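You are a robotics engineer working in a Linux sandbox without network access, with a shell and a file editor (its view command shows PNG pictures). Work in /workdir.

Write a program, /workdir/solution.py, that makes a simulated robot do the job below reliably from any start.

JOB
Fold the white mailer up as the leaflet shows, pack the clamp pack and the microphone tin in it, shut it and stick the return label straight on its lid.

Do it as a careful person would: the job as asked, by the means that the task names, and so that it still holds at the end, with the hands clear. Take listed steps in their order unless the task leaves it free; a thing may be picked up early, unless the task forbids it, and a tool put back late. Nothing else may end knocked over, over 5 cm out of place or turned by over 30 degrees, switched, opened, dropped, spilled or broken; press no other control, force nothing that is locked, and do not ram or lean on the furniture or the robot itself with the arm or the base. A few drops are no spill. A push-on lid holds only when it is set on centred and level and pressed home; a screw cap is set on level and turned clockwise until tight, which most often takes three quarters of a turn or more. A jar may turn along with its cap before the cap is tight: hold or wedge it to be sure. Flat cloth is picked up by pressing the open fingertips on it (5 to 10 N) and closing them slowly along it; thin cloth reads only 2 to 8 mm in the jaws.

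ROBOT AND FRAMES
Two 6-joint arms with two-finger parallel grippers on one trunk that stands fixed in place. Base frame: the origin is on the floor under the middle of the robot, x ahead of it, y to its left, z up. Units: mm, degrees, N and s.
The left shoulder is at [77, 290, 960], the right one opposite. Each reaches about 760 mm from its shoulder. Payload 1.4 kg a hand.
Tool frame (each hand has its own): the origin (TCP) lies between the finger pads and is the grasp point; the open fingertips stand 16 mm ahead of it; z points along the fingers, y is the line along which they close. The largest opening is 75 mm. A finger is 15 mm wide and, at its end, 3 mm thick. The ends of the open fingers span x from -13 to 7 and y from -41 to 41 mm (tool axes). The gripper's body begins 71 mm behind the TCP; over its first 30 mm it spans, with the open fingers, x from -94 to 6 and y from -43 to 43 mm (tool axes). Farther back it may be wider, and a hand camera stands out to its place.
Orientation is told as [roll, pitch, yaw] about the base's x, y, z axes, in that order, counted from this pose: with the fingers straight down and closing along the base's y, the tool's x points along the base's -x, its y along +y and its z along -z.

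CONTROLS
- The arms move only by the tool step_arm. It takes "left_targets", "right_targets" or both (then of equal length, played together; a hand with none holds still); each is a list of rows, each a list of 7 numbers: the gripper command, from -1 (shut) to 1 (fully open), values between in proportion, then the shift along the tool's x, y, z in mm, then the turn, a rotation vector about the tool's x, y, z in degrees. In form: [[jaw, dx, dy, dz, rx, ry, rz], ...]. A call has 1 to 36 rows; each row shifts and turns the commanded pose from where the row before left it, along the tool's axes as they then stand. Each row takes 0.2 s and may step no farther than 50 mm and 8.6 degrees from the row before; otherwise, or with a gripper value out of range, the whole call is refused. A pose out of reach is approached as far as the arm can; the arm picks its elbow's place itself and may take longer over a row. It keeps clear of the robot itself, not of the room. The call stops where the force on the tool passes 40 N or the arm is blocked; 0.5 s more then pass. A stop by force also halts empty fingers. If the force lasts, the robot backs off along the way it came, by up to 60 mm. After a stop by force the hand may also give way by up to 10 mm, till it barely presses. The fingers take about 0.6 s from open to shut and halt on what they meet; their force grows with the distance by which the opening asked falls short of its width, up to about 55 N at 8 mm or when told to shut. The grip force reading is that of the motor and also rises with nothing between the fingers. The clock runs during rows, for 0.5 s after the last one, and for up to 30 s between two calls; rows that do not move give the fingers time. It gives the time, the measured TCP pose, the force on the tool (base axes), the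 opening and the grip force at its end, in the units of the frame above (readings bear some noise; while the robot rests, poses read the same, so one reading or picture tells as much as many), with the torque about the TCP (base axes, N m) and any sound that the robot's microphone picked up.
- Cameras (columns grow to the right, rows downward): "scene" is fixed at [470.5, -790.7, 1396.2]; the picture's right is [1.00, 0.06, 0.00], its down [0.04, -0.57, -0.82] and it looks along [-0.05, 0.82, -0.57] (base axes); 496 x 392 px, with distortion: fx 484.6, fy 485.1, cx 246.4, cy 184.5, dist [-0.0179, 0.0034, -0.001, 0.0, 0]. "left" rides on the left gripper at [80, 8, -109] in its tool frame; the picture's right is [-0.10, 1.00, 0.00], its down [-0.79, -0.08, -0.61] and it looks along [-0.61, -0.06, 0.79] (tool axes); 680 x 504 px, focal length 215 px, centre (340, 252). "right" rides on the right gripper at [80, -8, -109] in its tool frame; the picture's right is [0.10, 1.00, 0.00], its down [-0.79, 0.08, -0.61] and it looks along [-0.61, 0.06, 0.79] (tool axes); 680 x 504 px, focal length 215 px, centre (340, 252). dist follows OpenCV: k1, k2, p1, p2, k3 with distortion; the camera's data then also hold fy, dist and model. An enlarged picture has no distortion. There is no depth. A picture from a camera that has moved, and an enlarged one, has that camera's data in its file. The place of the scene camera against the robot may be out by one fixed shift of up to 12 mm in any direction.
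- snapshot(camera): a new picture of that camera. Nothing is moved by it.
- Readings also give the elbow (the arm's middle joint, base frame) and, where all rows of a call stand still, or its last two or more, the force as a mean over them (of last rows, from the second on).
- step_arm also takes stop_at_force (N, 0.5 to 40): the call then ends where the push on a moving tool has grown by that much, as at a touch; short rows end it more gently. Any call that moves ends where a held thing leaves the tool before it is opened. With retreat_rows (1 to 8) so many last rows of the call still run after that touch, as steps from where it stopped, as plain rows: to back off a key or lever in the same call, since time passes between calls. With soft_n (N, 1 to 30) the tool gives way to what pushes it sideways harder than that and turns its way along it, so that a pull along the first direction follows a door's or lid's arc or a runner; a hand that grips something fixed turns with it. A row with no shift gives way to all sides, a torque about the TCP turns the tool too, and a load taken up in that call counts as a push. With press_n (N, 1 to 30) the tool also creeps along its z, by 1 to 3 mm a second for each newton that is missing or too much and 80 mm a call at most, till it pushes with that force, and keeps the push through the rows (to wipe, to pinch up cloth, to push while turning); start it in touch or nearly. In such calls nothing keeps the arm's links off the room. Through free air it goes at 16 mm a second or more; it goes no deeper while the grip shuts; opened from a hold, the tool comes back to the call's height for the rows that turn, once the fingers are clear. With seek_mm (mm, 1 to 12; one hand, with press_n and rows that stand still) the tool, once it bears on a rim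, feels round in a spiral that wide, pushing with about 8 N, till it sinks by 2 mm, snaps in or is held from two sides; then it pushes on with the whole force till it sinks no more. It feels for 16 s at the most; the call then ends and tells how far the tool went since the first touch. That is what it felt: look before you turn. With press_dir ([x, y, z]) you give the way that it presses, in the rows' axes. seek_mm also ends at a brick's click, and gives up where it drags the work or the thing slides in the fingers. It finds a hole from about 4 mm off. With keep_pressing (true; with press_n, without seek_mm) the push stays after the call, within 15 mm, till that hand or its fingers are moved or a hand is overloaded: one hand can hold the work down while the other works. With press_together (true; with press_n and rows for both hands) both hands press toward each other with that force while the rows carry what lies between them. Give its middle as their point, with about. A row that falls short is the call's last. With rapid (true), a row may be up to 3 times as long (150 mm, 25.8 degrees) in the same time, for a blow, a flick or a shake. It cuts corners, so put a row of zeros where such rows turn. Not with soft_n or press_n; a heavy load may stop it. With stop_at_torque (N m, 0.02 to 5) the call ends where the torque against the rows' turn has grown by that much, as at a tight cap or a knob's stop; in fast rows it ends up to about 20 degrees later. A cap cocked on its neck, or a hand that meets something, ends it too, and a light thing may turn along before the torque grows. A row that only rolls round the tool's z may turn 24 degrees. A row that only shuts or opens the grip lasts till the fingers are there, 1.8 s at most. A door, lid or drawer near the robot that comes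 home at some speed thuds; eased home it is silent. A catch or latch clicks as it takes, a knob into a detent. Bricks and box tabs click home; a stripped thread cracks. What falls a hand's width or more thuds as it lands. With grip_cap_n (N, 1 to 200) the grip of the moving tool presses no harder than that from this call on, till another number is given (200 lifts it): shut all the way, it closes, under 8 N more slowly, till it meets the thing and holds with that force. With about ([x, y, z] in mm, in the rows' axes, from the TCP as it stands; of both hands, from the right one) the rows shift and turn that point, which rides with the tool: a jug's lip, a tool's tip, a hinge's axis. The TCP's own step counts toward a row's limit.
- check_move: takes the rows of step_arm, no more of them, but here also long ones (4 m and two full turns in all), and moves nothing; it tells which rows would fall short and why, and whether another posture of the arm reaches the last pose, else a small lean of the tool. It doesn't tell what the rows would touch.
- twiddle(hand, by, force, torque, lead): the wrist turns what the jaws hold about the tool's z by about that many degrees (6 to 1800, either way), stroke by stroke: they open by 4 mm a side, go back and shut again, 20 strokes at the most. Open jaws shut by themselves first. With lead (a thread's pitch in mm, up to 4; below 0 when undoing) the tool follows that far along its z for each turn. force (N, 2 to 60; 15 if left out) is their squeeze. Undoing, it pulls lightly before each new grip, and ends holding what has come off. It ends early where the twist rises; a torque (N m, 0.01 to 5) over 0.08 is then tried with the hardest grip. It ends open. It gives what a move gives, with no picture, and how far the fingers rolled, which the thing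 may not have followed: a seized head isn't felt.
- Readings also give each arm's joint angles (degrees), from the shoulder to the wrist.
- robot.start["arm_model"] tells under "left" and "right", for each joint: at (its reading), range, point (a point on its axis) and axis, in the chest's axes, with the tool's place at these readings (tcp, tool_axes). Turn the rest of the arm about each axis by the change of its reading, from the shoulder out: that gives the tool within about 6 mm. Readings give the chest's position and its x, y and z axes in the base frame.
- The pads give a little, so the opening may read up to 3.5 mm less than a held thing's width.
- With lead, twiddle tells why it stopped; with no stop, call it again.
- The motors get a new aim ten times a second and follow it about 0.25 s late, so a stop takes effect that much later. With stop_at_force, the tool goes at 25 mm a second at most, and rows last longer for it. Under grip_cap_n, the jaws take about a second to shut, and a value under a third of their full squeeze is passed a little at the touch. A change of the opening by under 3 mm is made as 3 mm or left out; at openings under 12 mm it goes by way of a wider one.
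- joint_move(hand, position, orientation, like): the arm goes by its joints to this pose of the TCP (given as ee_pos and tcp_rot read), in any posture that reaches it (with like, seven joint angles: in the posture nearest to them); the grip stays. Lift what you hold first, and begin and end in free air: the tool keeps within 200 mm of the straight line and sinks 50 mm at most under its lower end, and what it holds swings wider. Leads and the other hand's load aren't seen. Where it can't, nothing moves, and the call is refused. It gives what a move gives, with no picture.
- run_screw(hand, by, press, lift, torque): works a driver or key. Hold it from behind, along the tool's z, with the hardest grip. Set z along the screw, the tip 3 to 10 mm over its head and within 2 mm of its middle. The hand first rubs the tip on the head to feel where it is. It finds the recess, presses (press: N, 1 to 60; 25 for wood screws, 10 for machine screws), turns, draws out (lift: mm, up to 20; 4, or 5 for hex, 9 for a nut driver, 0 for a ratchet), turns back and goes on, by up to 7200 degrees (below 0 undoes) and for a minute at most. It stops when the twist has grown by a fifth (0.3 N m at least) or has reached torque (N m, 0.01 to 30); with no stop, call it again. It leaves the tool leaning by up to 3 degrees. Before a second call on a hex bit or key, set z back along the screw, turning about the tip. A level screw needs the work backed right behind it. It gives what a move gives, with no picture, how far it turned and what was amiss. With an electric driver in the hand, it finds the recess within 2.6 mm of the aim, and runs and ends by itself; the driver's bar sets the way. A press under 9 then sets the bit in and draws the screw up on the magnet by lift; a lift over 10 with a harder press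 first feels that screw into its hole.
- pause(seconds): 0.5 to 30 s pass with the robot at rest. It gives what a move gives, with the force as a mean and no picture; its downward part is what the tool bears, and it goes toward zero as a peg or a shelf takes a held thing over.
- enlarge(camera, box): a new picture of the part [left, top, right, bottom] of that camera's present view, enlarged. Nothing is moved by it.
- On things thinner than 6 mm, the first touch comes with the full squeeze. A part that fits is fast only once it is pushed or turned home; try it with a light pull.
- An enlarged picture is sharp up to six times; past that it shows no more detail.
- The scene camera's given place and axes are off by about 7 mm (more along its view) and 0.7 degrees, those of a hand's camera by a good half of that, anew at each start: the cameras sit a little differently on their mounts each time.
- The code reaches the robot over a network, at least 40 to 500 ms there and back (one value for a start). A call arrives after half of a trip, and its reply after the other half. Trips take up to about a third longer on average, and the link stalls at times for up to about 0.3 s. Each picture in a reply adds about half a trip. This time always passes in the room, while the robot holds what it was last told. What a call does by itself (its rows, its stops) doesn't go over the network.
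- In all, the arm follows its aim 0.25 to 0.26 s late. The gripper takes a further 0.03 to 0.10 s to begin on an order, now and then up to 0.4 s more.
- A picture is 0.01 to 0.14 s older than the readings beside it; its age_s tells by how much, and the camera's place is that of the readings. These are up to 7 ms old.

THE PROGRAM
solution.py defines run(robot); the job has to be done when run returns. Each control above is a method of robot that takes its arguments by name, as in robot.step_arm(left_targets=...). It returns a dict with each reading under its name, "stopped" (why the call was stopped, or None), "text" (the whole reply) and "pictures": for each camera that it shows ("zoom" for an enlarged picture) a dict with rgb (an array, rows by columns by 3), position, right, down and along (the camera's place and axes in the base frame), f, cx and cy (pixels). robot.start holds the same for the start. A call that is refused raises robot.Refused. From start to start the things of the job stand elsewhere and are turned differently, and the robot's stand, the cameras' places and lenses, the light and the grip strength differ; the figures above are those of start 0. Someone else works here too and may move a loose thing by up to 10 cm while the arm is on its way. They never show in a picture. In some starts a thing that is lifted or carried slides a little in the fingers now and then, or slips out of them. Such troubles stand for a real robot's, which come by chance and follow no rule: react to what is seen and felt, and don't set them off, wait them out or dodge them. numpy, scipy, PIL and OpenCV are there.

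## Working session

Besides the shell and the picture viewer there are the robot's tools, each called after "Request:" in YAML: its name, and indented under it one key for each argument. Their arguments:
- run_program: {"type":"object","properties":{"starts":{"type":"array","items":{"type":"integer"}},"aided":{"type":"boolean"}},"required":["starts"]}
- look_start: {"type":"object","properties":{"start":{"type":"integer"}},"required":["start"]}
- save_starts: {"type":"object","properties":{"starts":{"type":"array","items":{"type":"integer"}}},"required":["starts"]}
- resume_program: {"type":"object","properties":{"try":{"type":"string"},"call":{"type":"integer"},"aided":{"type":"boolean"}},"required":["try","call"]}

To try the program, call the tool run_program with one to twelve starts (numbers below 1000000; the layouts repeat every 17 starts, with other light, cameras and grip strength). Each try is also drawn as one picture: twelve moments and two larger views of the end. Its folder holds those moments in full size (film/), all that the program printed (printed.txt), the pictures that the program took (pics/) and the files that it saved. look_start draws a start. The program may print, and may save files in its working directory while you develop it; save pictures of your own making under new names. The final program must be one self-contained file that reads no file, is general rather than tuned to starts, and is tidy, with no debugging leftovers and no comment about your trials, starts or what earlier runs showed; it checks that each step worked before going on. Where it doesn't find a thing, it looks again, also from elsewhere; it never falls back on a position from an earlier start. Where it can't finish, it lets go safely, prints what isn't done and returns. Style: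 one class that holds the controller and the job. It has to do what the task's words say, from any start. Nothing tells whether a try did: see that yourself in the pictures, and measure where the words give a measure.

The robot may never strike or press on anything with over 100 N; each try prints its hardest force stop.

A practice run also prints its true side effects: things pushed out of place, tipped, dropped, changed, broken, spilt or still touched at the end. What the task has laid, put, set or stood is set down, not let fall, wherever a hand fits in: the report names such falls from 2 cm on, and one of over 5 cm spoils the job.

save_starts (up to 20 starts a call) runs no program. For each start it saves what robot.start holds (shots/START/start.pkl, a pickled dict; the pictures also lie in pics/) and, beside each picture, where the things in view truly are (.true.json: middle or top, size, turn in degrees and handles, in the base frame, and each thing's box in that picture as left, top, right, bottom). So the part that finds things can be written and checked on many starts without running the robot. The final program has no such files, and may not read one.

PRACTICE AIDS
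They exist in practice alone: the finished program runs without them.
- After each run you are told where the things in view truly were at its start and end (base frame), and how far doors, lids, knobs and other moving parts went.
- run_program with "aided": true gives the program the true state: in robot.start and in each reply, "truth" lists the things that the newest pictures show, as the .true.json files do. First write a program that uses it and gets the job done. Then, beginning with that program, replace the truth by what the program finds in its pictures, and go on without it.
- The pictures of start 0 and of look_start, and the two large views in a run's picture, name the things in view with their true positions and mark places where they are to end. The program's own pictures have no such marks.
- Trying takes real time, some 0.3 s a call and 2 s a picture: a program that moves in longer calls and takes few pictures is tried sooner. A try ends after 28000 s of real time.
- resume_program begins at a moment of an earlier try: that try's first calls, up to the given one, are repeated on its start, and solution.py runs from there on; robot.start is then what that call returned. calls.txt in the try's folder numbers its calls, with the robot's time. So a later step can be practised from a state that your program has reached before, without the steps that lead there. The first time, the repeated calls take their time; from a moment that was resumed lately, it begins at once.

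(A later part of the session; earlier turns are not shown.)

```bash
cd /workdir; ls; ls dev tmp | head -120
```

```text
dev
dry.py
hist.py
jd.py
mk.py
out.sh
pics
runs
shots
show.py
solution.py
start0
tmp
dev:
base.py
common.py
core.py
devtools.py
e1.py
e10.py
e11.py
e12.py
e13.py
e14.py
e15.py
e16.py
e17.py
e18.py
e19.py
e2.py
e20.py
e21.py
e22.py
e23.py
e24.py
e25.py
e26.py
e27.py
e28.py
e29.py
e3.py
e30.py
e4.py
e5.py
e6.py
e7.py
e8.py
e9.py
flat.py
fold.py
fold_q.py
kin.py
plan.py

tmp:
D.pkl
a.jpg
a.png
b.png
blank.png
cal0.pkl
cal11.pkl
hold0.pkl
m0.jpg
m1.jpg
m2.jpg
p1.py
p2.py
p3.py
t.py
```

```bash
cd /workdir; cat dev/core.py
```

```text
import numpy as np
import cv2
from scipy.optimize import least_squares
from scipy.spatial.transform import Rotation

HANDS = ('left', 'right')
SIDE = {'left': 1, 'right': -1}
JOINTS = [0, 1, 3, 4, 5, 6]
DOWN = np.diag([-1.0, 1.0, -1.0])
TIP = np.array([1.0, 0.0, 16.0])
STIFFNESS = np.array([80.0, 80.0, 80.0, 10.0, 10.0, 10.0])
TABLE = 740.0
CARD = 3.0
OPEN = 75.0
HALF_OUTLINE = [(260.3, 0), (260.3, 46), (258.8, 53.5), (254, 61.2), (246.5, 66.1), (239, 67.6), (210, 67.6), (209.5, 73.1),
                (202.5, 73.2), (185.5, 120.4), (154.2, 120.4), (141.4, 112.6), (130.8, 104.6), (122.1, 96.1), (116, 87.3),
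                (113, 80.2), (107, 81.3), (105.6, 102.7), (91.3, 127.6), (59.2, 127.7), (55, 123.6), (53.3, 123.6), (53.3, 141.4),
                (49.1, 141.8), (45.9, 202.5), (10.3, 202.5), (7.8, 205.6), (-7.8, 205.6), (-10.3, 202.5), (-45.9, 202.5),
                (-49.1, 141.8), (-53.3, 141.4), (-53.3, 123.6), (-55, 123.6), (-59.2, 127.7), (-91.3, 127.6), (-105.6, 102.7),
                (-107, 81.3), (-109, 80.8), (-109, 11), (-103.4, 9.4), (-99.4, 5.4), (-98, 0)]
OUTLINE = np.array(HALF_OUTLINE + [(u, -v) for u, v in HALF_OUTLINE[-2:0:-1]])

UP = np.array([0.0, 0.0, 1.0])

# The panels of the blank, lying flat: u runs from the front wall to the lid and v to the left.
# name: (the panel that it hangs on, a point of its crease, the way it extends from there, its outline)
PANELS = {
    'base': (None, (0, 0), (0, 0), [(51.4, 83.3), (-51.4, 83.3), (-51.4, -83.3), (51.4, -83.3)]),
    'front': ('base', (-51.4, 0), (-1, 0), [(-51.4, 80.8), (-109, 80.8), (-109, -80.8), (-51.4, -80.8)]),
    'back': ('base', (51.4, 0), (1, 0), [(108.6, 80.8), (51.4, 80.8), (51.4, -80.8), (108.6, -80.8)]),
    'lid': ('back', (108.6, 0), (1, 0), [(208.5, 73.1), (108.6, 73.1), (108.6, -73.1), (208.5, -73.1)]),
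    'flap': ('lid', (208.5, 0), (1, 0), [(260.3, 46), (254, 61.2), (239, 67.6), (208.5, 67.6), (208.5, -67.6), (239, -67.6),
                                         (254, -61.2), (260.3, -46)])}
for hand, side in SIDE.items():
    for name, parent, crease, outline in (
            ('front ear', 'front', 80, [(-55, 80), (-55, 124), (-59.2, 127.7), (-91.3, 127.6), (-105.6, 102.7), (-107, 80)]),
            ('back ear', 'back', 80, [(107, 80), (105.6, 102.7), (91.3, 127.6), (59.2, 127.7), (55, 124), (55, 80)]),
            ('outer', 'base', 83.3, [(53.3, 83.3), (53.3, 140.3), (-53.3, 140.3), (-53.3, 83.3)]),
            ('top', hand + ' outer', 140.3, [(49.1, 140.3), (49.1, 147.1), (-49.1, 147.1), (-49.1, 140.3)]),
            ('inner', hand + ' top', 147.1, [(49, 147.1), (45.9, 202.5), (-45.9, 202.5), (-49, 147.1)]),
            ('wing', 'lid', 71.7, [(203, 71.7), (185.5, 120.4), (154.2, 120.4), (130.8, 104.6), (116, 87.3), (110, 71.7)])):
        PANELS[hand + ' ' + name] = (parent, (0, side * crease), (0, side), [(u, side * v) for u, v in outline][::side])


def turn(x=0.0, y=0.0, z=0.0):
    """The rotation matrix of a rotation vector in degrees."""
    return Rotation.from_rotvec([x, y, z], degrees=True).as_matrix()


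def turn_of(R):
    """The rotation vector, in degrees, of a rotation matrix."""
    return Rotation.from_matrix(R).as_rotvec(degrees=True)


def unit(v):
    return np.asarray(v, float) / np.linalg.norm(v)


class MailerJob:
    def __init__(self, robot):
        self.robot = robot
        self.state = robot.start
        self.arm = {h: self.read_arm(h) for h in HANDS}
        self.offset = {h: np.zeros(6) for h in HANDS}
        self.command = {h: self.reading(h) for h in HANDS}
        self.goal = {h: self.full(self.tip(h)) for h in HANDS}
        self.jaw = {h: self.state[h + '_grip_width'] for h in HANDS}
        self.mount = {}
        for h in HANDS:
            p, R = self.reading(h)
            cp, cR = self.given_camera(self.state['pictures'][h])
            self.mount[h] = (R.T @ (cp - p), R.T @ cR)
        self.box_p, self.box_R = np.zeros(3), np.eye(3)

    # ---------------------------------------------------------------- kinematics

    def read_arm(self, hand):
        model = self.state['arm_model'][hand]
        chest = np.array(self.state['chest position'])
        axis = np.array([unit(a) for a in np.array(model['axis'])[JOINTS]])
        low, high = np.array(model['range'])[JOINTS].T
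        return dict(at=np.array(model['at'])[JOINTS], low=low, high=high, axis=axis,
                    point=np.array(model['point'])[JOINTS] + chest,
                    cross=np.array([np.cross(np.eye(3), a) for a in axis]), tcp=np.array(model['tcp']) + chest,
                    tool=Rotation.from_matrix(np.array(model['tool_axes']).T).as_matrix())

    def chain(self, hand, q):
        """The TCP's pose and the joints' points and axes at these joint angles."""
        arm = self.arm[hand]
        R, t = np.eye(3), np.zeros(3)
        points, axes = [], []
        for K, a, p, d in zip(arm['cross'], arm['axis'], arm['point'], np.radians(q - arm['at'])):
            points.append(R @ p + t)
            axes.append(R @ a)
            M = np.eye(3) + np.sin(d) * K + (1 - np.cos(d)) * K @ K
            t = t + R @ (p - M @ p)
            R = R @ M
        return R @ arm['tcp'] + t, R @ arm['tool'], np.array(points), np.array(axes)

    def solve(self, hand, p, R, q):
        """Joint angles near q for a TCP pose, and by how many mm the pose is missed."""
        arm = self.arm[hand]
        for _ in range(60):
            pq, Rq, points, axes = self.chain(hand, q)
            e = np.r_[p - pq, 150 * np.radians(turn_of(R @ Rq.T))]
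            miss = np.linalg.norm(e)
            if miss < 0.05:
                break
            J = np.hstack([np.cross(axes, pq - points), 150 * axes]).T
            dq = np.degrees(J.T @ np.linalg.solve(J @ J.T + (20 + miss) * np.eye(6), e))
            new = np.clip(q + dq * min(1, 25 / np.abs(dq).max()), arm['low'], arm['high'])
            if np.abs(new - q).max() < 0.005:
                break
            q = new
        return q, miss

    def margin(self, hand, q):
        return min((q - self.arm[hand]['low']).min(), (self.arm[hand]['high'] - q).min())

    def joints(self, hand):
        return np.array(self.state[hand + '_joint angles'])[JOINTS]

    def reading(self, hand):
        R = Rotation.from_euler('xyz', self.state[hand + '_tcp_rot'], degrees=True).as_matrix() @ DOWN
        return np.array(self.state[hand + '_ee_pos']), R

    def corrected(self, hand, p, R, q, offset):
        """The true TCP pose that belongs to a pose and joint angles as they are read."""
        p0, R0 = self.chain(hand, q)[:2]
        p1, R1 = self.chain(hand, q + offset)[:2]
        return p + p1 - p0, R1 @ R0.T @ R

    def tip(self, hand):
        """The true pose of the point between the fingertips."""
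        p, R = self.corrected(hand, *self.reading(hand), self.joints(hand), self.offset[hand])
        return p + R @ TIP, R

    # ---------------------------------------------------------------- motion

    def track(self, hand, poses, step, swing):
        """The TCP commands, row by row, that take the fingertips through these true poses, or None.

        A pose is a place and an orientation; the force and torque that the tips are to exert and the opening may follow.
        """
        p0, R0, W0 = self.goal[hand]
        jaw0 = self.jaw[hand]
        q = self.joints(hand) + self.offset[hand]
        out = []
        for pose in poses:
            p1, R1, W1 = self.full(pose)
            jaw1 = pose[3] if len(pose) > 3 else jaw0
            w = turn_of(R0.T @ R1)
            rows = np.linalg.norm(w) / swing + np.linalg.norm(W1 - W0) / 5
            n = max(1, int(np.ceil(max(rows, np.linalg.norm(p1 - p0) / step))))
            for s in np.arange(1, n + 1) / n:
                p, R, W = p0 + s * (p1 - p0), R0 @ turn(*(s * w)), W0 + s * (W1 - W0)
                q, miss = self.solve(hand, p - R @ TIP, R, q)
                points, axes = self.chain(hand, q)[2:]
                torques = np.cross(axes, (p - points) / 1000) @ W[:3] + axes @ W[3:]
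                aim = q - self.offset[hand] + np.degrees(torques / STIFFNESS)
                if miss > 1.0 or self.margin(hand, aim) < 1.0:
                    return None
                out.append((*self.chain(hand, aim)[:2], jaw0 + s * (jaw1 - jaw0)))
            p0, R0, W0, jaw0 = p1, R1, W1, jaw1
        return out

    @staticmethod
    def full(pose):
        load = pose[2] if len(pose) > 2 else []
        return np.array(pose[0], float), pose[1], np.r_[load, np.zeros(6 - len(load))]

    def move(self, left=None, right=None, jaw=None, step=30.0, swing=7.0, rest=0, **options):
        """Take the fingertips of one hand or both through lists of true poses."""
        paths = {h: poses for h, poses in zip(HANDS, (left, right)) if poses is not None}
        self.jaw.update(jaw or {})
        tracks = {h: self.track(h, poses, step, swing) for h, poses in paths.items()}
        if any(t is None for t in tracks.values()):
            raise RuntimeError('a pose is out of reach')
        n = max(len(t) for t in tracks.values()) + rest
        rows, jaws = {h: [] for h in tracks}, dict(self.jaw)
        for k in range(n):
            aims = {h: t[min(k, len(t) - 1)] if t else (*self.command[h], jaws[h]) for h, t in tracks.items()}
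            steps = {h: (p - self.command[h][0], turn_of(self.command[h][1].T @ R)) for h, (p, R, _) in aims.items()}
            parts = 1 + int(max(max(np.linalg.norm(d) / 48, np.linalg.norm(w) / 8.5) for d, w in steps.values()))
            for h, (d, w) in steps.items():
                for i in range(parts):
                    R = self.command[h][1] @ turn(*(w * i / parts))
                    row = np.r_[np.clip(aims[h][2] / 37.5 - 1, -1, 1), R.T @ d / parts, w / parts]
                    rows[h].append([round(float(x), 5) for x in row])
                self.command[h], self.jaw[h] = aims[h][:2], aims[h][2]
        for h, path in paths.items():
            if path:
                self.goal[h] = self.full(path[-1])
        for k in range(0, max(map(len, rows.values())), 36):
            self.state = self.robot.step_arm(**{h + '_targets': r[k:k + 36] for h, r in rows.items()}, **options)
            if self.state['stopped'] or 'out of reach' in self.state['text']:
                for h in HANDS if self.state['stopped'] else rows:
                    self.command[h], self.goal[h] = self.reading(h), self.full(self.tip(h))
                return self.state['stopped'] or 'out of reach'
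        return None

    def go(self, hand, *poses, jaw=None, **options):
        return self.move(**{hand: list(poses)}, jaw=None if jaw is None else {hand: jaw}, **options)

    def settle(self, hand, p, R, within=1.0, tries=3):
        """Bring the fingertips to a pose in free air, making up for the joints' friction."""
        for _ in range(tries):
            error = p - self.tip(hand)[0]
            if np.linalg.norm(error) < within:
                break
            self.go(hand, (self.goal[hand][0] + error, R), rest=1)

    def touch(self, hand, p, R, load):
        """The end of a path that comes gently onto a surface at p and then leans on it with this load."""
        load = self.full((p, R, load))[2]
        way = unit(load[:3])
        return ([(p - d * way, R) for d in (14, 9, 5, 2)] + [(p, R, load * 3 / np.linalg.norm(load[:3]))] * 3
                + [(p, R, load)])

    def force(self, hand):
        return np.array(self.state[hand + '_ft_force'])

    def at(self, u, v, z):
        """The place in the room of a point in the mailer's frame, z above the table."""
        return self.box_p + self.box_R @ np.array([u, v, z], float)

    def local(self, p):
        return self.box_R.T @ (p - self.box_p)

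    # ---------------------------------------------------------------- cameras

    @staticmethod
    def given_camera(picture):
        axes = np.c_[picture['right'], picture['down'], picture['along']]
        return np.array(picture['position']), Rotation.from_matrix(axes).as_matrix()

    def camera(self, hand):
        p, R = self.tip(hand)
        return p + R @ (self.mount[hand][0] - TIP), R @ self.mount[hand][1]

    def look(self, camera, box=None):
        """A new picture, with the camera's pose as well as it is known."""
        if box is None:
            reply = self.robot.snapshot(camera=camera)
        else:
            reply = self.robot.enlarge(camera=camera, box=[int(round(b)) for b in box])
        picture = dict(next(iter(reply['pictures'].values())))
        picture['p'], picture['R'] = self.given_camera(picture)
        if camera != 'scene':
            picture['p'], picture['R'] = self.camera(camera)
        self.on_look(camera, picture, reply)
        return picture

    @staticmethod
    def project(picture, points):
        X = (np.asarray(points, float) - picture['p']) @ picture['R']
        return np.array([picture['cx'], picture['cy']]) + picture['f'] * X[..., :2] / np.maximum(X[..., 2:], 1.0)

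    @staticmethod
    def sample(image, uv):
        uv = (uv - 0.5).astype(np.float32)
        return cv2.remap(image, uv[..., 0], uv[..., 1], cv2.INTER_LINEAR, borderMode=cv2.BORDER_CONSTANT,
                         borderValue=(np.nan,) * 4)

    @staticmethod
    def rim_points(outline, step=6.0):
        """Points along a closed outline, with their outward normals."""
        points, normals = [], []
        for a, b in zip(outline, np.roll(outline, -1, 0)):
            length = np.linalg.norm(b - a)
            if length >= 7:
                t = (b - a) / length
                n = max(1, int((length - 4) / step))
                for s in (np.arange(n) + 0.5) / n * (length - 4) + 2:
                    points.append(a + t * s)
                    normals.append([t[1], -t[0]])
        return np.array(points), np.array(normals)

    def fit_blank(self, picture, reaches=(30, 20, 12, 6, 4, 3, 3)):
        """The pose of the flat blank in the camera's axes, from its outline, and the number of points that fit."""
        R, t = picture['R'].T @ self.box_R, picture['R'].T @ (self.box_p - picture['p'])
        rgb = cv2.GaussianBlur(picture['rgb'].astype(np.float32), (0, 0), 0.7)
        rim, normal = self.rim_points(OUTLINE)
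        outward = np.c_[normal, np.zeros(len(rim))]
        f, centre = picture['f'], np.array([picture['cx'], picture['cy']])

        def pixel(X):
            return centre + f * X[:, :2] / np.maximum(X[:, 2:], 1.0)

        for reach in reaches:
            facing = (((-R.T @ t)[:2] - rim) * normal).sum(1) > 0
            P = np.c_[rim, np.where(facing, 0.0, CARD)]
            X = P @ R.T + t
            uv = pixel(X)
            n = (pixel(X + np.cross([0, 0, 1], outward) @ R.T) - uv) @ np.array([[0, -1], [1, 0]])
            n *= (np.sign(((pixel(X + outward @ R.T) - uv) * n).sum(1)) / (np.linalg.norm(n, axis=1) + 1e-9))[:, None]
            s = np.arange(-reach - 3, reach + 3.01, 0.5)
            strip = self.sample(rgb, uv[:, None] + s[None, :, None] * n[:, None])
            red, blue = strip[..., 0], strip[..., 2]
            fall = np.nan_to_num(blue[:, 4:-8] - blue[:, 8:-4])
            inside, outside = blue[:, :-12], blue[:, 12:]
            valid = (outside < 0.5 * inside) & (outside < 0.62 * red[:, 12:]) & (inside > 0.55 * red[:, :-12]) & (inside > 50)
            k = (fall * valid * np.exp(-0.5 * (s[6:-6] / reach) ** 2)).argmax(1)
            i = np.arange(len(k))
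            good = (fall[i, k] * valid[i, k] > 15) & (X[:, 2] > 20) & (k > 0) & (k < fall.shape[1] - 1)
            if good.sum() < 20:
                return R, t, 0
            k = np.clip(k, 1, fall.shape[1] - 2)
            a, b, c = fall[i, k - 1], fall[i, k], fall[i, k + 1]
            shift = s[6:-6][k] + 0.5 * np.clip(0.5 * (a - c) / np.minimum(a - 2 * b + c, -1e-3), -1, 1)
            seen, n, P = (uv + n * shift[:, None])[good], n[good], P[good]
            for _ in range(6):
                X = P @ R.T + t
                r = ((seen - pixel(X)) * n).sum(1)
                g = f * np.c_[n / X[:, 2:], -(n * X[:, :2]).sum(1) / X[:, 2] ** 2]
                J = np.c_[np.cross(X, g), g]
                w = 1 / (1 + (r / max(0.5, reach / 6)) ** 2)
                dx = np.linalg.solve(J.T @ (J * w[:, None]) + np.diag([1e3] * 3 + [1e-2] * 3), J.T @ (w * r))
                M = Rotation.from_rotvec(dx[:3]).as_matrix()
                R, t = M @ R, M @ t + dx[3:]
        return R, t, int((np.abs(r) < 1).sum())

    # ---------------------------------------------------------------- calibration

    def stance(self, hand, p, lean=0.0, side=0.0, roll=0.0):
        """An orientation whose fingers lean away from the shoulder by `lean` and point to the left by `side`."""
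        away = p - self.arm[hand]['point'][0]
        return turn(z=np.degrees(np.arctan2(away[1], away[0]))) @ turn(side, -lean) @ turn(z=roll) @ DOWN

    def park(self, hand):
        return np.array([250.0, 330.0 * SIDE[hand], 985.0]), DOWN

    def calibrate(self):
        """Find the joints' offsets, the hand cameras' places and the blank's pose from views of the blank."""
        views = []
        for h in HANDS:
            s = SIDE[h]
            for u, v, z, lean, side, roll in ((-20, 90, 130, 5, 0, 20), (10, 20, 120, 25, -15, -70), (0, 40, 90, 15, 20, -85),
                                              (0, 90, 100, 0, 0, 0), (30, 30, 130, 30, 0, 10), (30, 20, 90, 20, -15, 75),
                                              (20, 70, 110, 10, 15, 85), (0, 20, 80, 15, 0, 30)):
                p = self.box_p + [u, s * v, z]
                for more in (0, 8, 16):
                    R = self.stance(h, p, lean + more, s * side, s * roll)
                    if self.track(h, [(p, R)], 30, 7):
                        break
                else:
                    continue
                self.go(h, (p, R), jaw=0, rest=1)
                R_seen, t_seen, n = self.fit_blank(self.look(h))
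                if n > 60:
                    views.append((h, *self.reading(h), self.joints(h), R_seen, t_seen))
            self.go(h, self.park(h), step=40)
        mount, box_p, box_R = dict(self.mount), self.box_p, self.box_R

        def apply(x):
            for h, y in zip(HANDS, (x[:12], x[12:24])):
                self.offset[h] = y[:6] + [0, 0, 0.7, -1.6, 0, 0]
                self.mount[h] = (mount[h][0] + y[6:9], turn(*y[9:]) @ mount[h][1])
            self.box_p, self.box_R = box_p + [x[24], x[25], 0], turn(z=x[26]) @ box_R

        def errors(x):
            apply(x)
            out = [x * np.r_[np.tile([1.5] * 3 + [0.6] * 3 + [0.2] * 3 + [1.5] * 3, 2), 0.02, 0.02, 0.05]]
            for h, p, R, q, R_seen, t_seen in views:
                p, R = self.corrected(h, p, R, q, self.offset[h])
                cp, cR = p + R @ self.mount[h][0], R @ self.mount[h][1]
                M = self.box_R @ R_seen.T @ cR.T
                out.append(np.r_[self.box_p + M @ (p - cp - cR @ t_seen) - p, 3 * turn_of(M)])
            return np.concatenate(out)

        fit = least_squares(errors, np.zeros(27), loss='soft_l1', f_scale=2.0)
        apply(fit.x)
        print('calibrated on %d views to %.1f mm' % (len(views), np.std(fit.fun[27:])), fit.x)

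    def facing(self, fingers, camera):
        """The orientation with the fingers along one direction and the camera toward another (mailer's axes)."""
        z = unit(fingers)
        x = unit(camera - (camera @ z) * z)
        return self.box_R @ np.c_[x, np.cross(z, x), z]

    def refit_blank(self, picture):
        R, t, n = self.fit_blank(picture)
        if n < 50:
            return False
        R, p = picture['R'] @ R, picture['p'] + picture['R'] @ t
        self.box_p, self.box_R = np.r_[p[:2], TABLE], turn(z=np.degrees(np.arctan2(R[1, 0], R[0, 0])))
        return True

    def leaning(self, toward, lean, roll):
        """The hand leans toward a bearing in the mailer's frame; with no roll its camera is on top."""
        return self.box_R @ turn(z=toward) @ turn(y=lean) @ turn(z=roll) @ DOWN
```

```bash
cd /workdir; cat dev/fold.py
```

```text
    # ---------------------------------------------------------------- poses in the mailer's frame

    def pose(self, place, R, force=(0, 0, 0), lever=(0, 0, 0)):
        """A pose of the tips from a place and a force in the mailer's axes; the force acts `lever` away from them."""
        force = self.box_R @ np.array(force, float)
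        return self.at(*place), R, np.r_[force, np.cross(self.box_R @ np.array(lever, float) / 1000, force)]

    def turned(self, R, w):
        return self.box_R @ turn(*w) @ self.box_R.T @ R

    def reaches(self, hand, poses):
        return self.track(hand, poses, 40, 8) is not None

    def slanted(self, hand, outward, back, roll=0.0):
        """The hand leans to its own side and toward the front; its camera faces the front, or with roll 90 that side."""
        return self.box_R @ turn(-SIDE[hand] * outward) @ turn(y=-back) @ turn(z=-SIDE[hand] * roll) @ DOWN

    def aside(self, hand, roll=45.0):
        self.go(hand, self.pose((-10, SIDE[hand] * 200, 130), self.slanted(hand, 15, 5, roll)), step=40)

    def frame(self, panel, angles):
        """The turn and shift that take a panel of the flat blank to its place at these crease angles."""
        parent, crease, out, _ = PANELS[panel]
        if parent is None:
            return np.eye(3), np.zeros(3)
        R, t = self.frame(parent, angles)
        M, c = turn(*(angles.get(panel, 0) * np.cross(np.r_[out, 0], UP))), np.r_[crease, CARD / 2]
        return R @ M, t + R @ (c - M @ c)

    def outside(self, panel, spot, angles, behind=4.0):
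        """Where a fingertip stands that touches the outside of a panel at a spot of the flat blank, and the way it pushes."""
        M, t = self.frame(panel, angles)
        return M @ np.r_[spot, CARD / 2 - behind] + t, M[:, 2]

    def stiffness(self, hand, way):
        """The force per millimetre with which the arm resists a push along this direction."""
        points, axes = self.chain(hand, self.joints(hand))[2:]
        levers = np.cross(axes, (self.tip(hand)[0] - points) / 1000) @ way
        return 1e-3 / (levers ** 2 / STIFFNESS).sum()

    def sweep(self, hand, path, stops, force, most=10.0):
        """Push a panel through these angles, the harder the more the fingertip lags; path(angle) is place, way, orientation."""
        for a, b in zip(stops, stops[1:] + stops[-1:] * 2):
            steps = [path(angle) for angle in np.linspace(a, b, int(abs(b - a) / 12) + 2)[1:]]
            self.go(hand, *[self.pose(place, R, force * way) for place, way, R in steps], step=15, rest=1)
            way = self.box_R @ steps[-1][1]
            lag = (self.goal[hand][0] - self.tip(hand)[0]) @ way
            self.say('sweep %.0f %.1fN lag %.0f' % (b, force, lag), hand)
            if b == stops[-1] and lag < 3:
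                break
            force = np.clip(force + 0.9 * lag * self.stiffness(hand, way), 0, most)
        return lag

    def hold(self, hand, u, v, R, force=18.0, jaw=0.0):
        """Press the mailer to the table with shut fingertips."""
        down = self.touch(hand, *self.pose((u, v, CARD), R, -force * UP))
        self.go(hand, self.pose((u, v, 100), R), down[0], jaw=jaw, rest=1)
        self.settle(hand, *down[0], within=3, tries=1)
        self.go(hand, *down[1:])

    def lift(self, hand, height=100.0):
        p, R = self.tip(hand)[0], self.goal[hand][1]
        self.go(hand, (p, R), (np.r_[p[:2], TABLE + height], R))

    # ---------------------------------------------------------------- the flat blank

    def steer(self, target):
        """Slide the flat blank to a place and square to the robot, caged between two fingertips in opposite corners."""
        yaw, start = turn_of(self.box_R)[2], self.box_p
        n = int(max(np.linalg.norm(target - start) / 10, abs(yaw) / 4)) + 2
        slant = 1 if yaw > 0 else -1
        above, paths, ends = {}, {}, {}
        for h in HANDS:
            flip = SIDE[h] * np.array([slant, 1, 0])
            places = [self.at(*(flip * c)) for c in ((72, 150, 0), (70, 140, 0), (68, 132, 0), (62, 131, 0))]
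            places += [start + s * (target - start) + turn(z=yaw * (1 - s)) @ (flip * [56, 130, 0]) for s in np.linspace(0, 1, n)]
            for lean in (5, 12, 20, 28, 36, 44):
                poses = [(p + [0, 0, 1], self.stance(h, p, lean), np.r_[3 * unit(p - last + [0, 0, -1e-3])[:2], -5])
                         for p, last in zip(places, places[:1] + places)]
                above[h] = [(poses[0][0] + [0, 0, z], poses[0][1]) for z in (60, 14)]
                if self.reaches(h, above[h] + poses + [(poses[-1][0] + [0, 0, 70], poses[-1][1])]):
                    break
            paths[h], ends[h] = self.touch(h, *poses[0])[1:] + poses[1:], poses[-1]
        self.move(**above, jaw=dict.fromkeys(HANDS, 0), rest=1)
        for h in HANDS:
            self.settle(h, *above[h][-1], within=2.5)
        self.move(**paths, rest=1)
        self.say('steered', *HANDS)
        self.move(**{h: [(self.tip(h)[0] + [0, 0, z], self.goal[h][1]) for z in (0, 12, 70)] for h in HANDS}, rest=1)
        self.box_p, self.box_R = target, np.eye(3)

    def prise(self, hand, edge, out, camera, tilt=42.0, land=(7.0, 0.0)):
        """Raise a panel that lies on the table: one finger bears on the card past the crease, the other lifts the edge."""
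        edge, out, camera = np.r_[edge, 0.0], np.r_[out, 0.0], np.r_[camera, 0.0]
        axis = np.cross(out, UP)

        def on_toe(R, place, angle, force):
            lever = turn(*(angle * axis)) @ (out * OPEN / 2)
            return self.pose(place - lever, self.turned(R, angle * axis), force, lever)

        def on_heel(R, angle, width, press, share=0.9):
            lever = turn(*(angle * axis)) @ (-out * width / 2)
            return self.pose(edge - width * out + CARD * UP - lever, self.turned(R, angle * axis), -press * UP, share * lever)

        start = edge + land[0] * out + land[1] * camera
        for lean in (0.03, 0.15, 0.25, 0.35):
            R = self.facing(-lean * camera - UP, camera)
            down = self.touch(hand, *on_toe(R, start, -8, -4 * UP))
            down += [on_toe(R, edge - 2 * out, a, -f * UP - out) for a, f in ((-8, 4), (-3, 6))]
            if self.reaches(hand, down + [on_heel(R, -2.3, OPEN, 20, 0.2), on_heel(R, tilt + 1, OPEN, 20), on_heel(R, tilt + 1, 60, 0)]):
                break
        self.go(hand, on_toe(R, start + 60 * UP, -8, 0 * UP), down[0], jaw=OPEN, rest=1, grip_cap_n=200)
        self.settle(hand, *down[0], within=1.5, tries=2)
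        press = min(30, 98 * self.stiffness(hand, UP))
        self.go(hand, *down[1:], on_heel(R, -2.3, OPEN, press, 0.2), step=5)
        self.go(hand, jaw=0, rest=2, grip_cap_n=0.43 * press)
        width = self.state[hand + '_grip_width']
        self.say('pinch %.2f %.0fN %.0fN' % (lean, press, self.state[hand + '_grasp_force']), hand)
        self.go(hand, *[on_heel(R, a, width, press) for a in np.r_[4, np.linspace(11, tilt, 5)]], swing=8.3)
        self.say('tilt %.0fN' % self.state[hand + '_grasp_force'], hand)
        held = self.state[hand + '_grip_width'] > 50
        self.go(hand, on_heel(R, tilt, OPEN, 10), jaw=OPEN, grip_cap_n=200, rest=1)
        p, tilted = on_heel(R, tilt, OPEN, 0)[:2]
        self.go(hand, (p, tilted), (p + 60 * UP, R))
        return held

    # ---------------------------------------------------------------- walls and ears

    def raise_front(self):
        self.aside('right')
        self.hold('left', 22, 35, self.slanted('left', 33, 0, 90), 26)
        R = self.slanted('right', 35, 8, 85)

        def wall(angle):
            edge, way = self.outside('front', (-109, -40), {'front': angle}, 2)
            face = self.outside('front', (-51.4 - 43, -40), {'front': angle})[0]
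            return (edge - [0, 0, 16], unit(way + [0.4, 0, 0]), R) if angle < 75 else (face, way, R)

        self.go('right', self.pose((-122, -42, 60), R), self.pose((-120, -42, 14), R), jaw=0, rest=1)
        self.go('right', self.pose((-114, -42, 5), R), self.pose(wall(22)[0], R, (1.5, 0, 0)), step=5)
        self.sweep('right', wall, [22, 50, 90, 115, 138], 4)
        self.go('right', *[self.pose(wall(a)[0], R) for a in np.linspace(135, 76, 6)], self.pose((-86, -40, 40), R), step=20)
        self.lift('right')
        self.lift('left')
        self.say('rest', 'right')

    def by_front(self, angle, press=0.0, back=0.0, tilt=0.0):
        """The pose of the right hand that holds the front wall at this angle, the mailer rolled about its right edge."""
        R = self.turned(self.slanted('right', 20, 0, 90), (0, angle - 90, 0))
        place = self.outside('front', (-80, -42), {'front': angle}, 0)[0] - back * self.box_R.T @ R[:, 2]
        edge = np.array([0, -110.0, 0])
        return self.pose(edge + turn(tilt) @ (place - edge), self.turned(R, (tilt, 0, 0)), -press * UP)

    def grip_front(self, angle):
        self.go('right', self.by_front(angle, back=80), self.by_front(angle, back=42), jaw=40, rest=1)
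        self.settle('right', *self.by_front(angle, back=42)[:2], within=2)
        self.go('right', self.by_front(angle), step=15, rest=1)
        self.go('right', jaw=0, rest=2)
        self.say('gripped', 'right')

    def by_wing(self, angle, wing, force=0.0, back=0.0):
        """The pose of the left hand that holds the left wing, with the back wall and the wing at these angles."""
        place = self.outside('left wing', (165, 92), {'back': angle, 'left wing': wing}, 0)[0]
        R = self.turned(self.slanted('left', 90 - wing, 4), (0, -min(angle, 62), 0))
        return self.pose(place - back * self.box_R.T @ R[:, 2], R, force * turn(y=-angle) @ UP)

    def lift_back(self, front):
        """Crease the back wall, lifting it by the left wing; the right hand comes holding the front wall."""
        def astride(lean, v, z, jaw):
            return *self.pose((165, v, z), self.slanted('left', lean, 4)), jaw

        self.go('right', self.by_front(front - 4, 1, tilt=17), rest=1)
        self.go('left', astride(55, 150, 110, 50), astride(55, 130, 42, 50), rest=1)
        self.go('left', astride(55, 84, 42, 50), step=12)
        self.say('astride', 'left')
        self.go('left', astride(50, 84, 52, 0), step=3, rest=3)
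        self.say('pinched', 'left')
        self.move([self.by_wing(0, 42)], [self.by_front(front, 3)], step=10, swing=4, rest=1)
        self.release_front(front); self.say('down', 'left'); self.sync()
        self.hold('right', 8, 0, self.slanted('right', 22, 18, 88), 20)
        self.go('left', *[self.by_wing(a, 42, 2) for a in np.linspace(0, 74, 9)], rest=1)
        self.say('lifted', 'left', 'right')
        self.go('left', *[self.by_wing(a, 30) for a in np.linspace(62, 36, 4)])
        self.go('left', jaw=30, rest=2)
        self.go('left', self.by_wing(36, 30, back=50))
        self.say('rest', 'left')

    def raise_back(self):
        def wing(angle, v=66.0, behind=6.0):
            return *self.outside('lid', (160, v), {'back': angle}, behind), self.slanted('left', 64, 4)

        R = wing(0)[2]
        self.go('left', *[self.pose(wing(28, v, 25)[0], R) for v in (150, 90)], jaw=0)
        self.sweep('left', wing, [28, 65, 100], 1.8, 3)
        self.go('left', *[self.pose(wing(a)[0], R) for a in np.linspace(100, 40, 6)], step=20)
        self.lift('right')
        self.say('rest', 'left'); self.sync()
        self.hold('right', 0, -174, self.slanted('right', 0, 5), 24, jaw=45)
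        self.sweep('left', wing, [40, 80, 110, 134], 1.2, 3)
        p, _, R = wing(134)
        self.go('left', self.pose(p, R, (-0.8, 0, -2.8)))
        R = self.slanted('right', 8, 0)

        def wall(angle, behind=4.0):
            return *self.outside('back', (90, -10), {'back': angle}, behind), R

        self.lift('right', 130)
        self.say('let go', 'left')
        self.go('right', self.pose((45, -10, 130), R), self.pose(wall(132, 18)[0], R), jaw=0)
        self.go('right', *[self.pose(wall(a)[0], R, (-f / 3, 0, -f)) for a, f in ((132, 0), (132, 3), (138, 6), (146, 12))], step=8)
        self.say('pressed', 'left', 'right')
        p, R_left = self.tip('left')[0], self.goal['left'][1]
        self.go('left', (p + self.box_R @ [0, 45, 25], R_left), (p + self.box_R @ [0, 100, 70], R_left))
        for f in (22, 26, 26):
            self.go('right', self.pose(wall(155)[0], R, (-f / 3, 0, -f)), rest=10)
            self.say('flat', 'right')
        R = self.slanted('right', 35, -8, 70)
        self.go('right', *[self.pose(wall(a, b)[0], R) for a, b in ((150, 4), (135, 4), (120, 4), (105, 8), (92, 20))], step=12)
        self.say('rest', 'right')

    def release_front(self, angle):
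        self.go('right', self.by_front(angle), jaw=30, rest=2)
        self.go('right', self.by_front(angle, back=45), self.by_front(angle, back=80))
```

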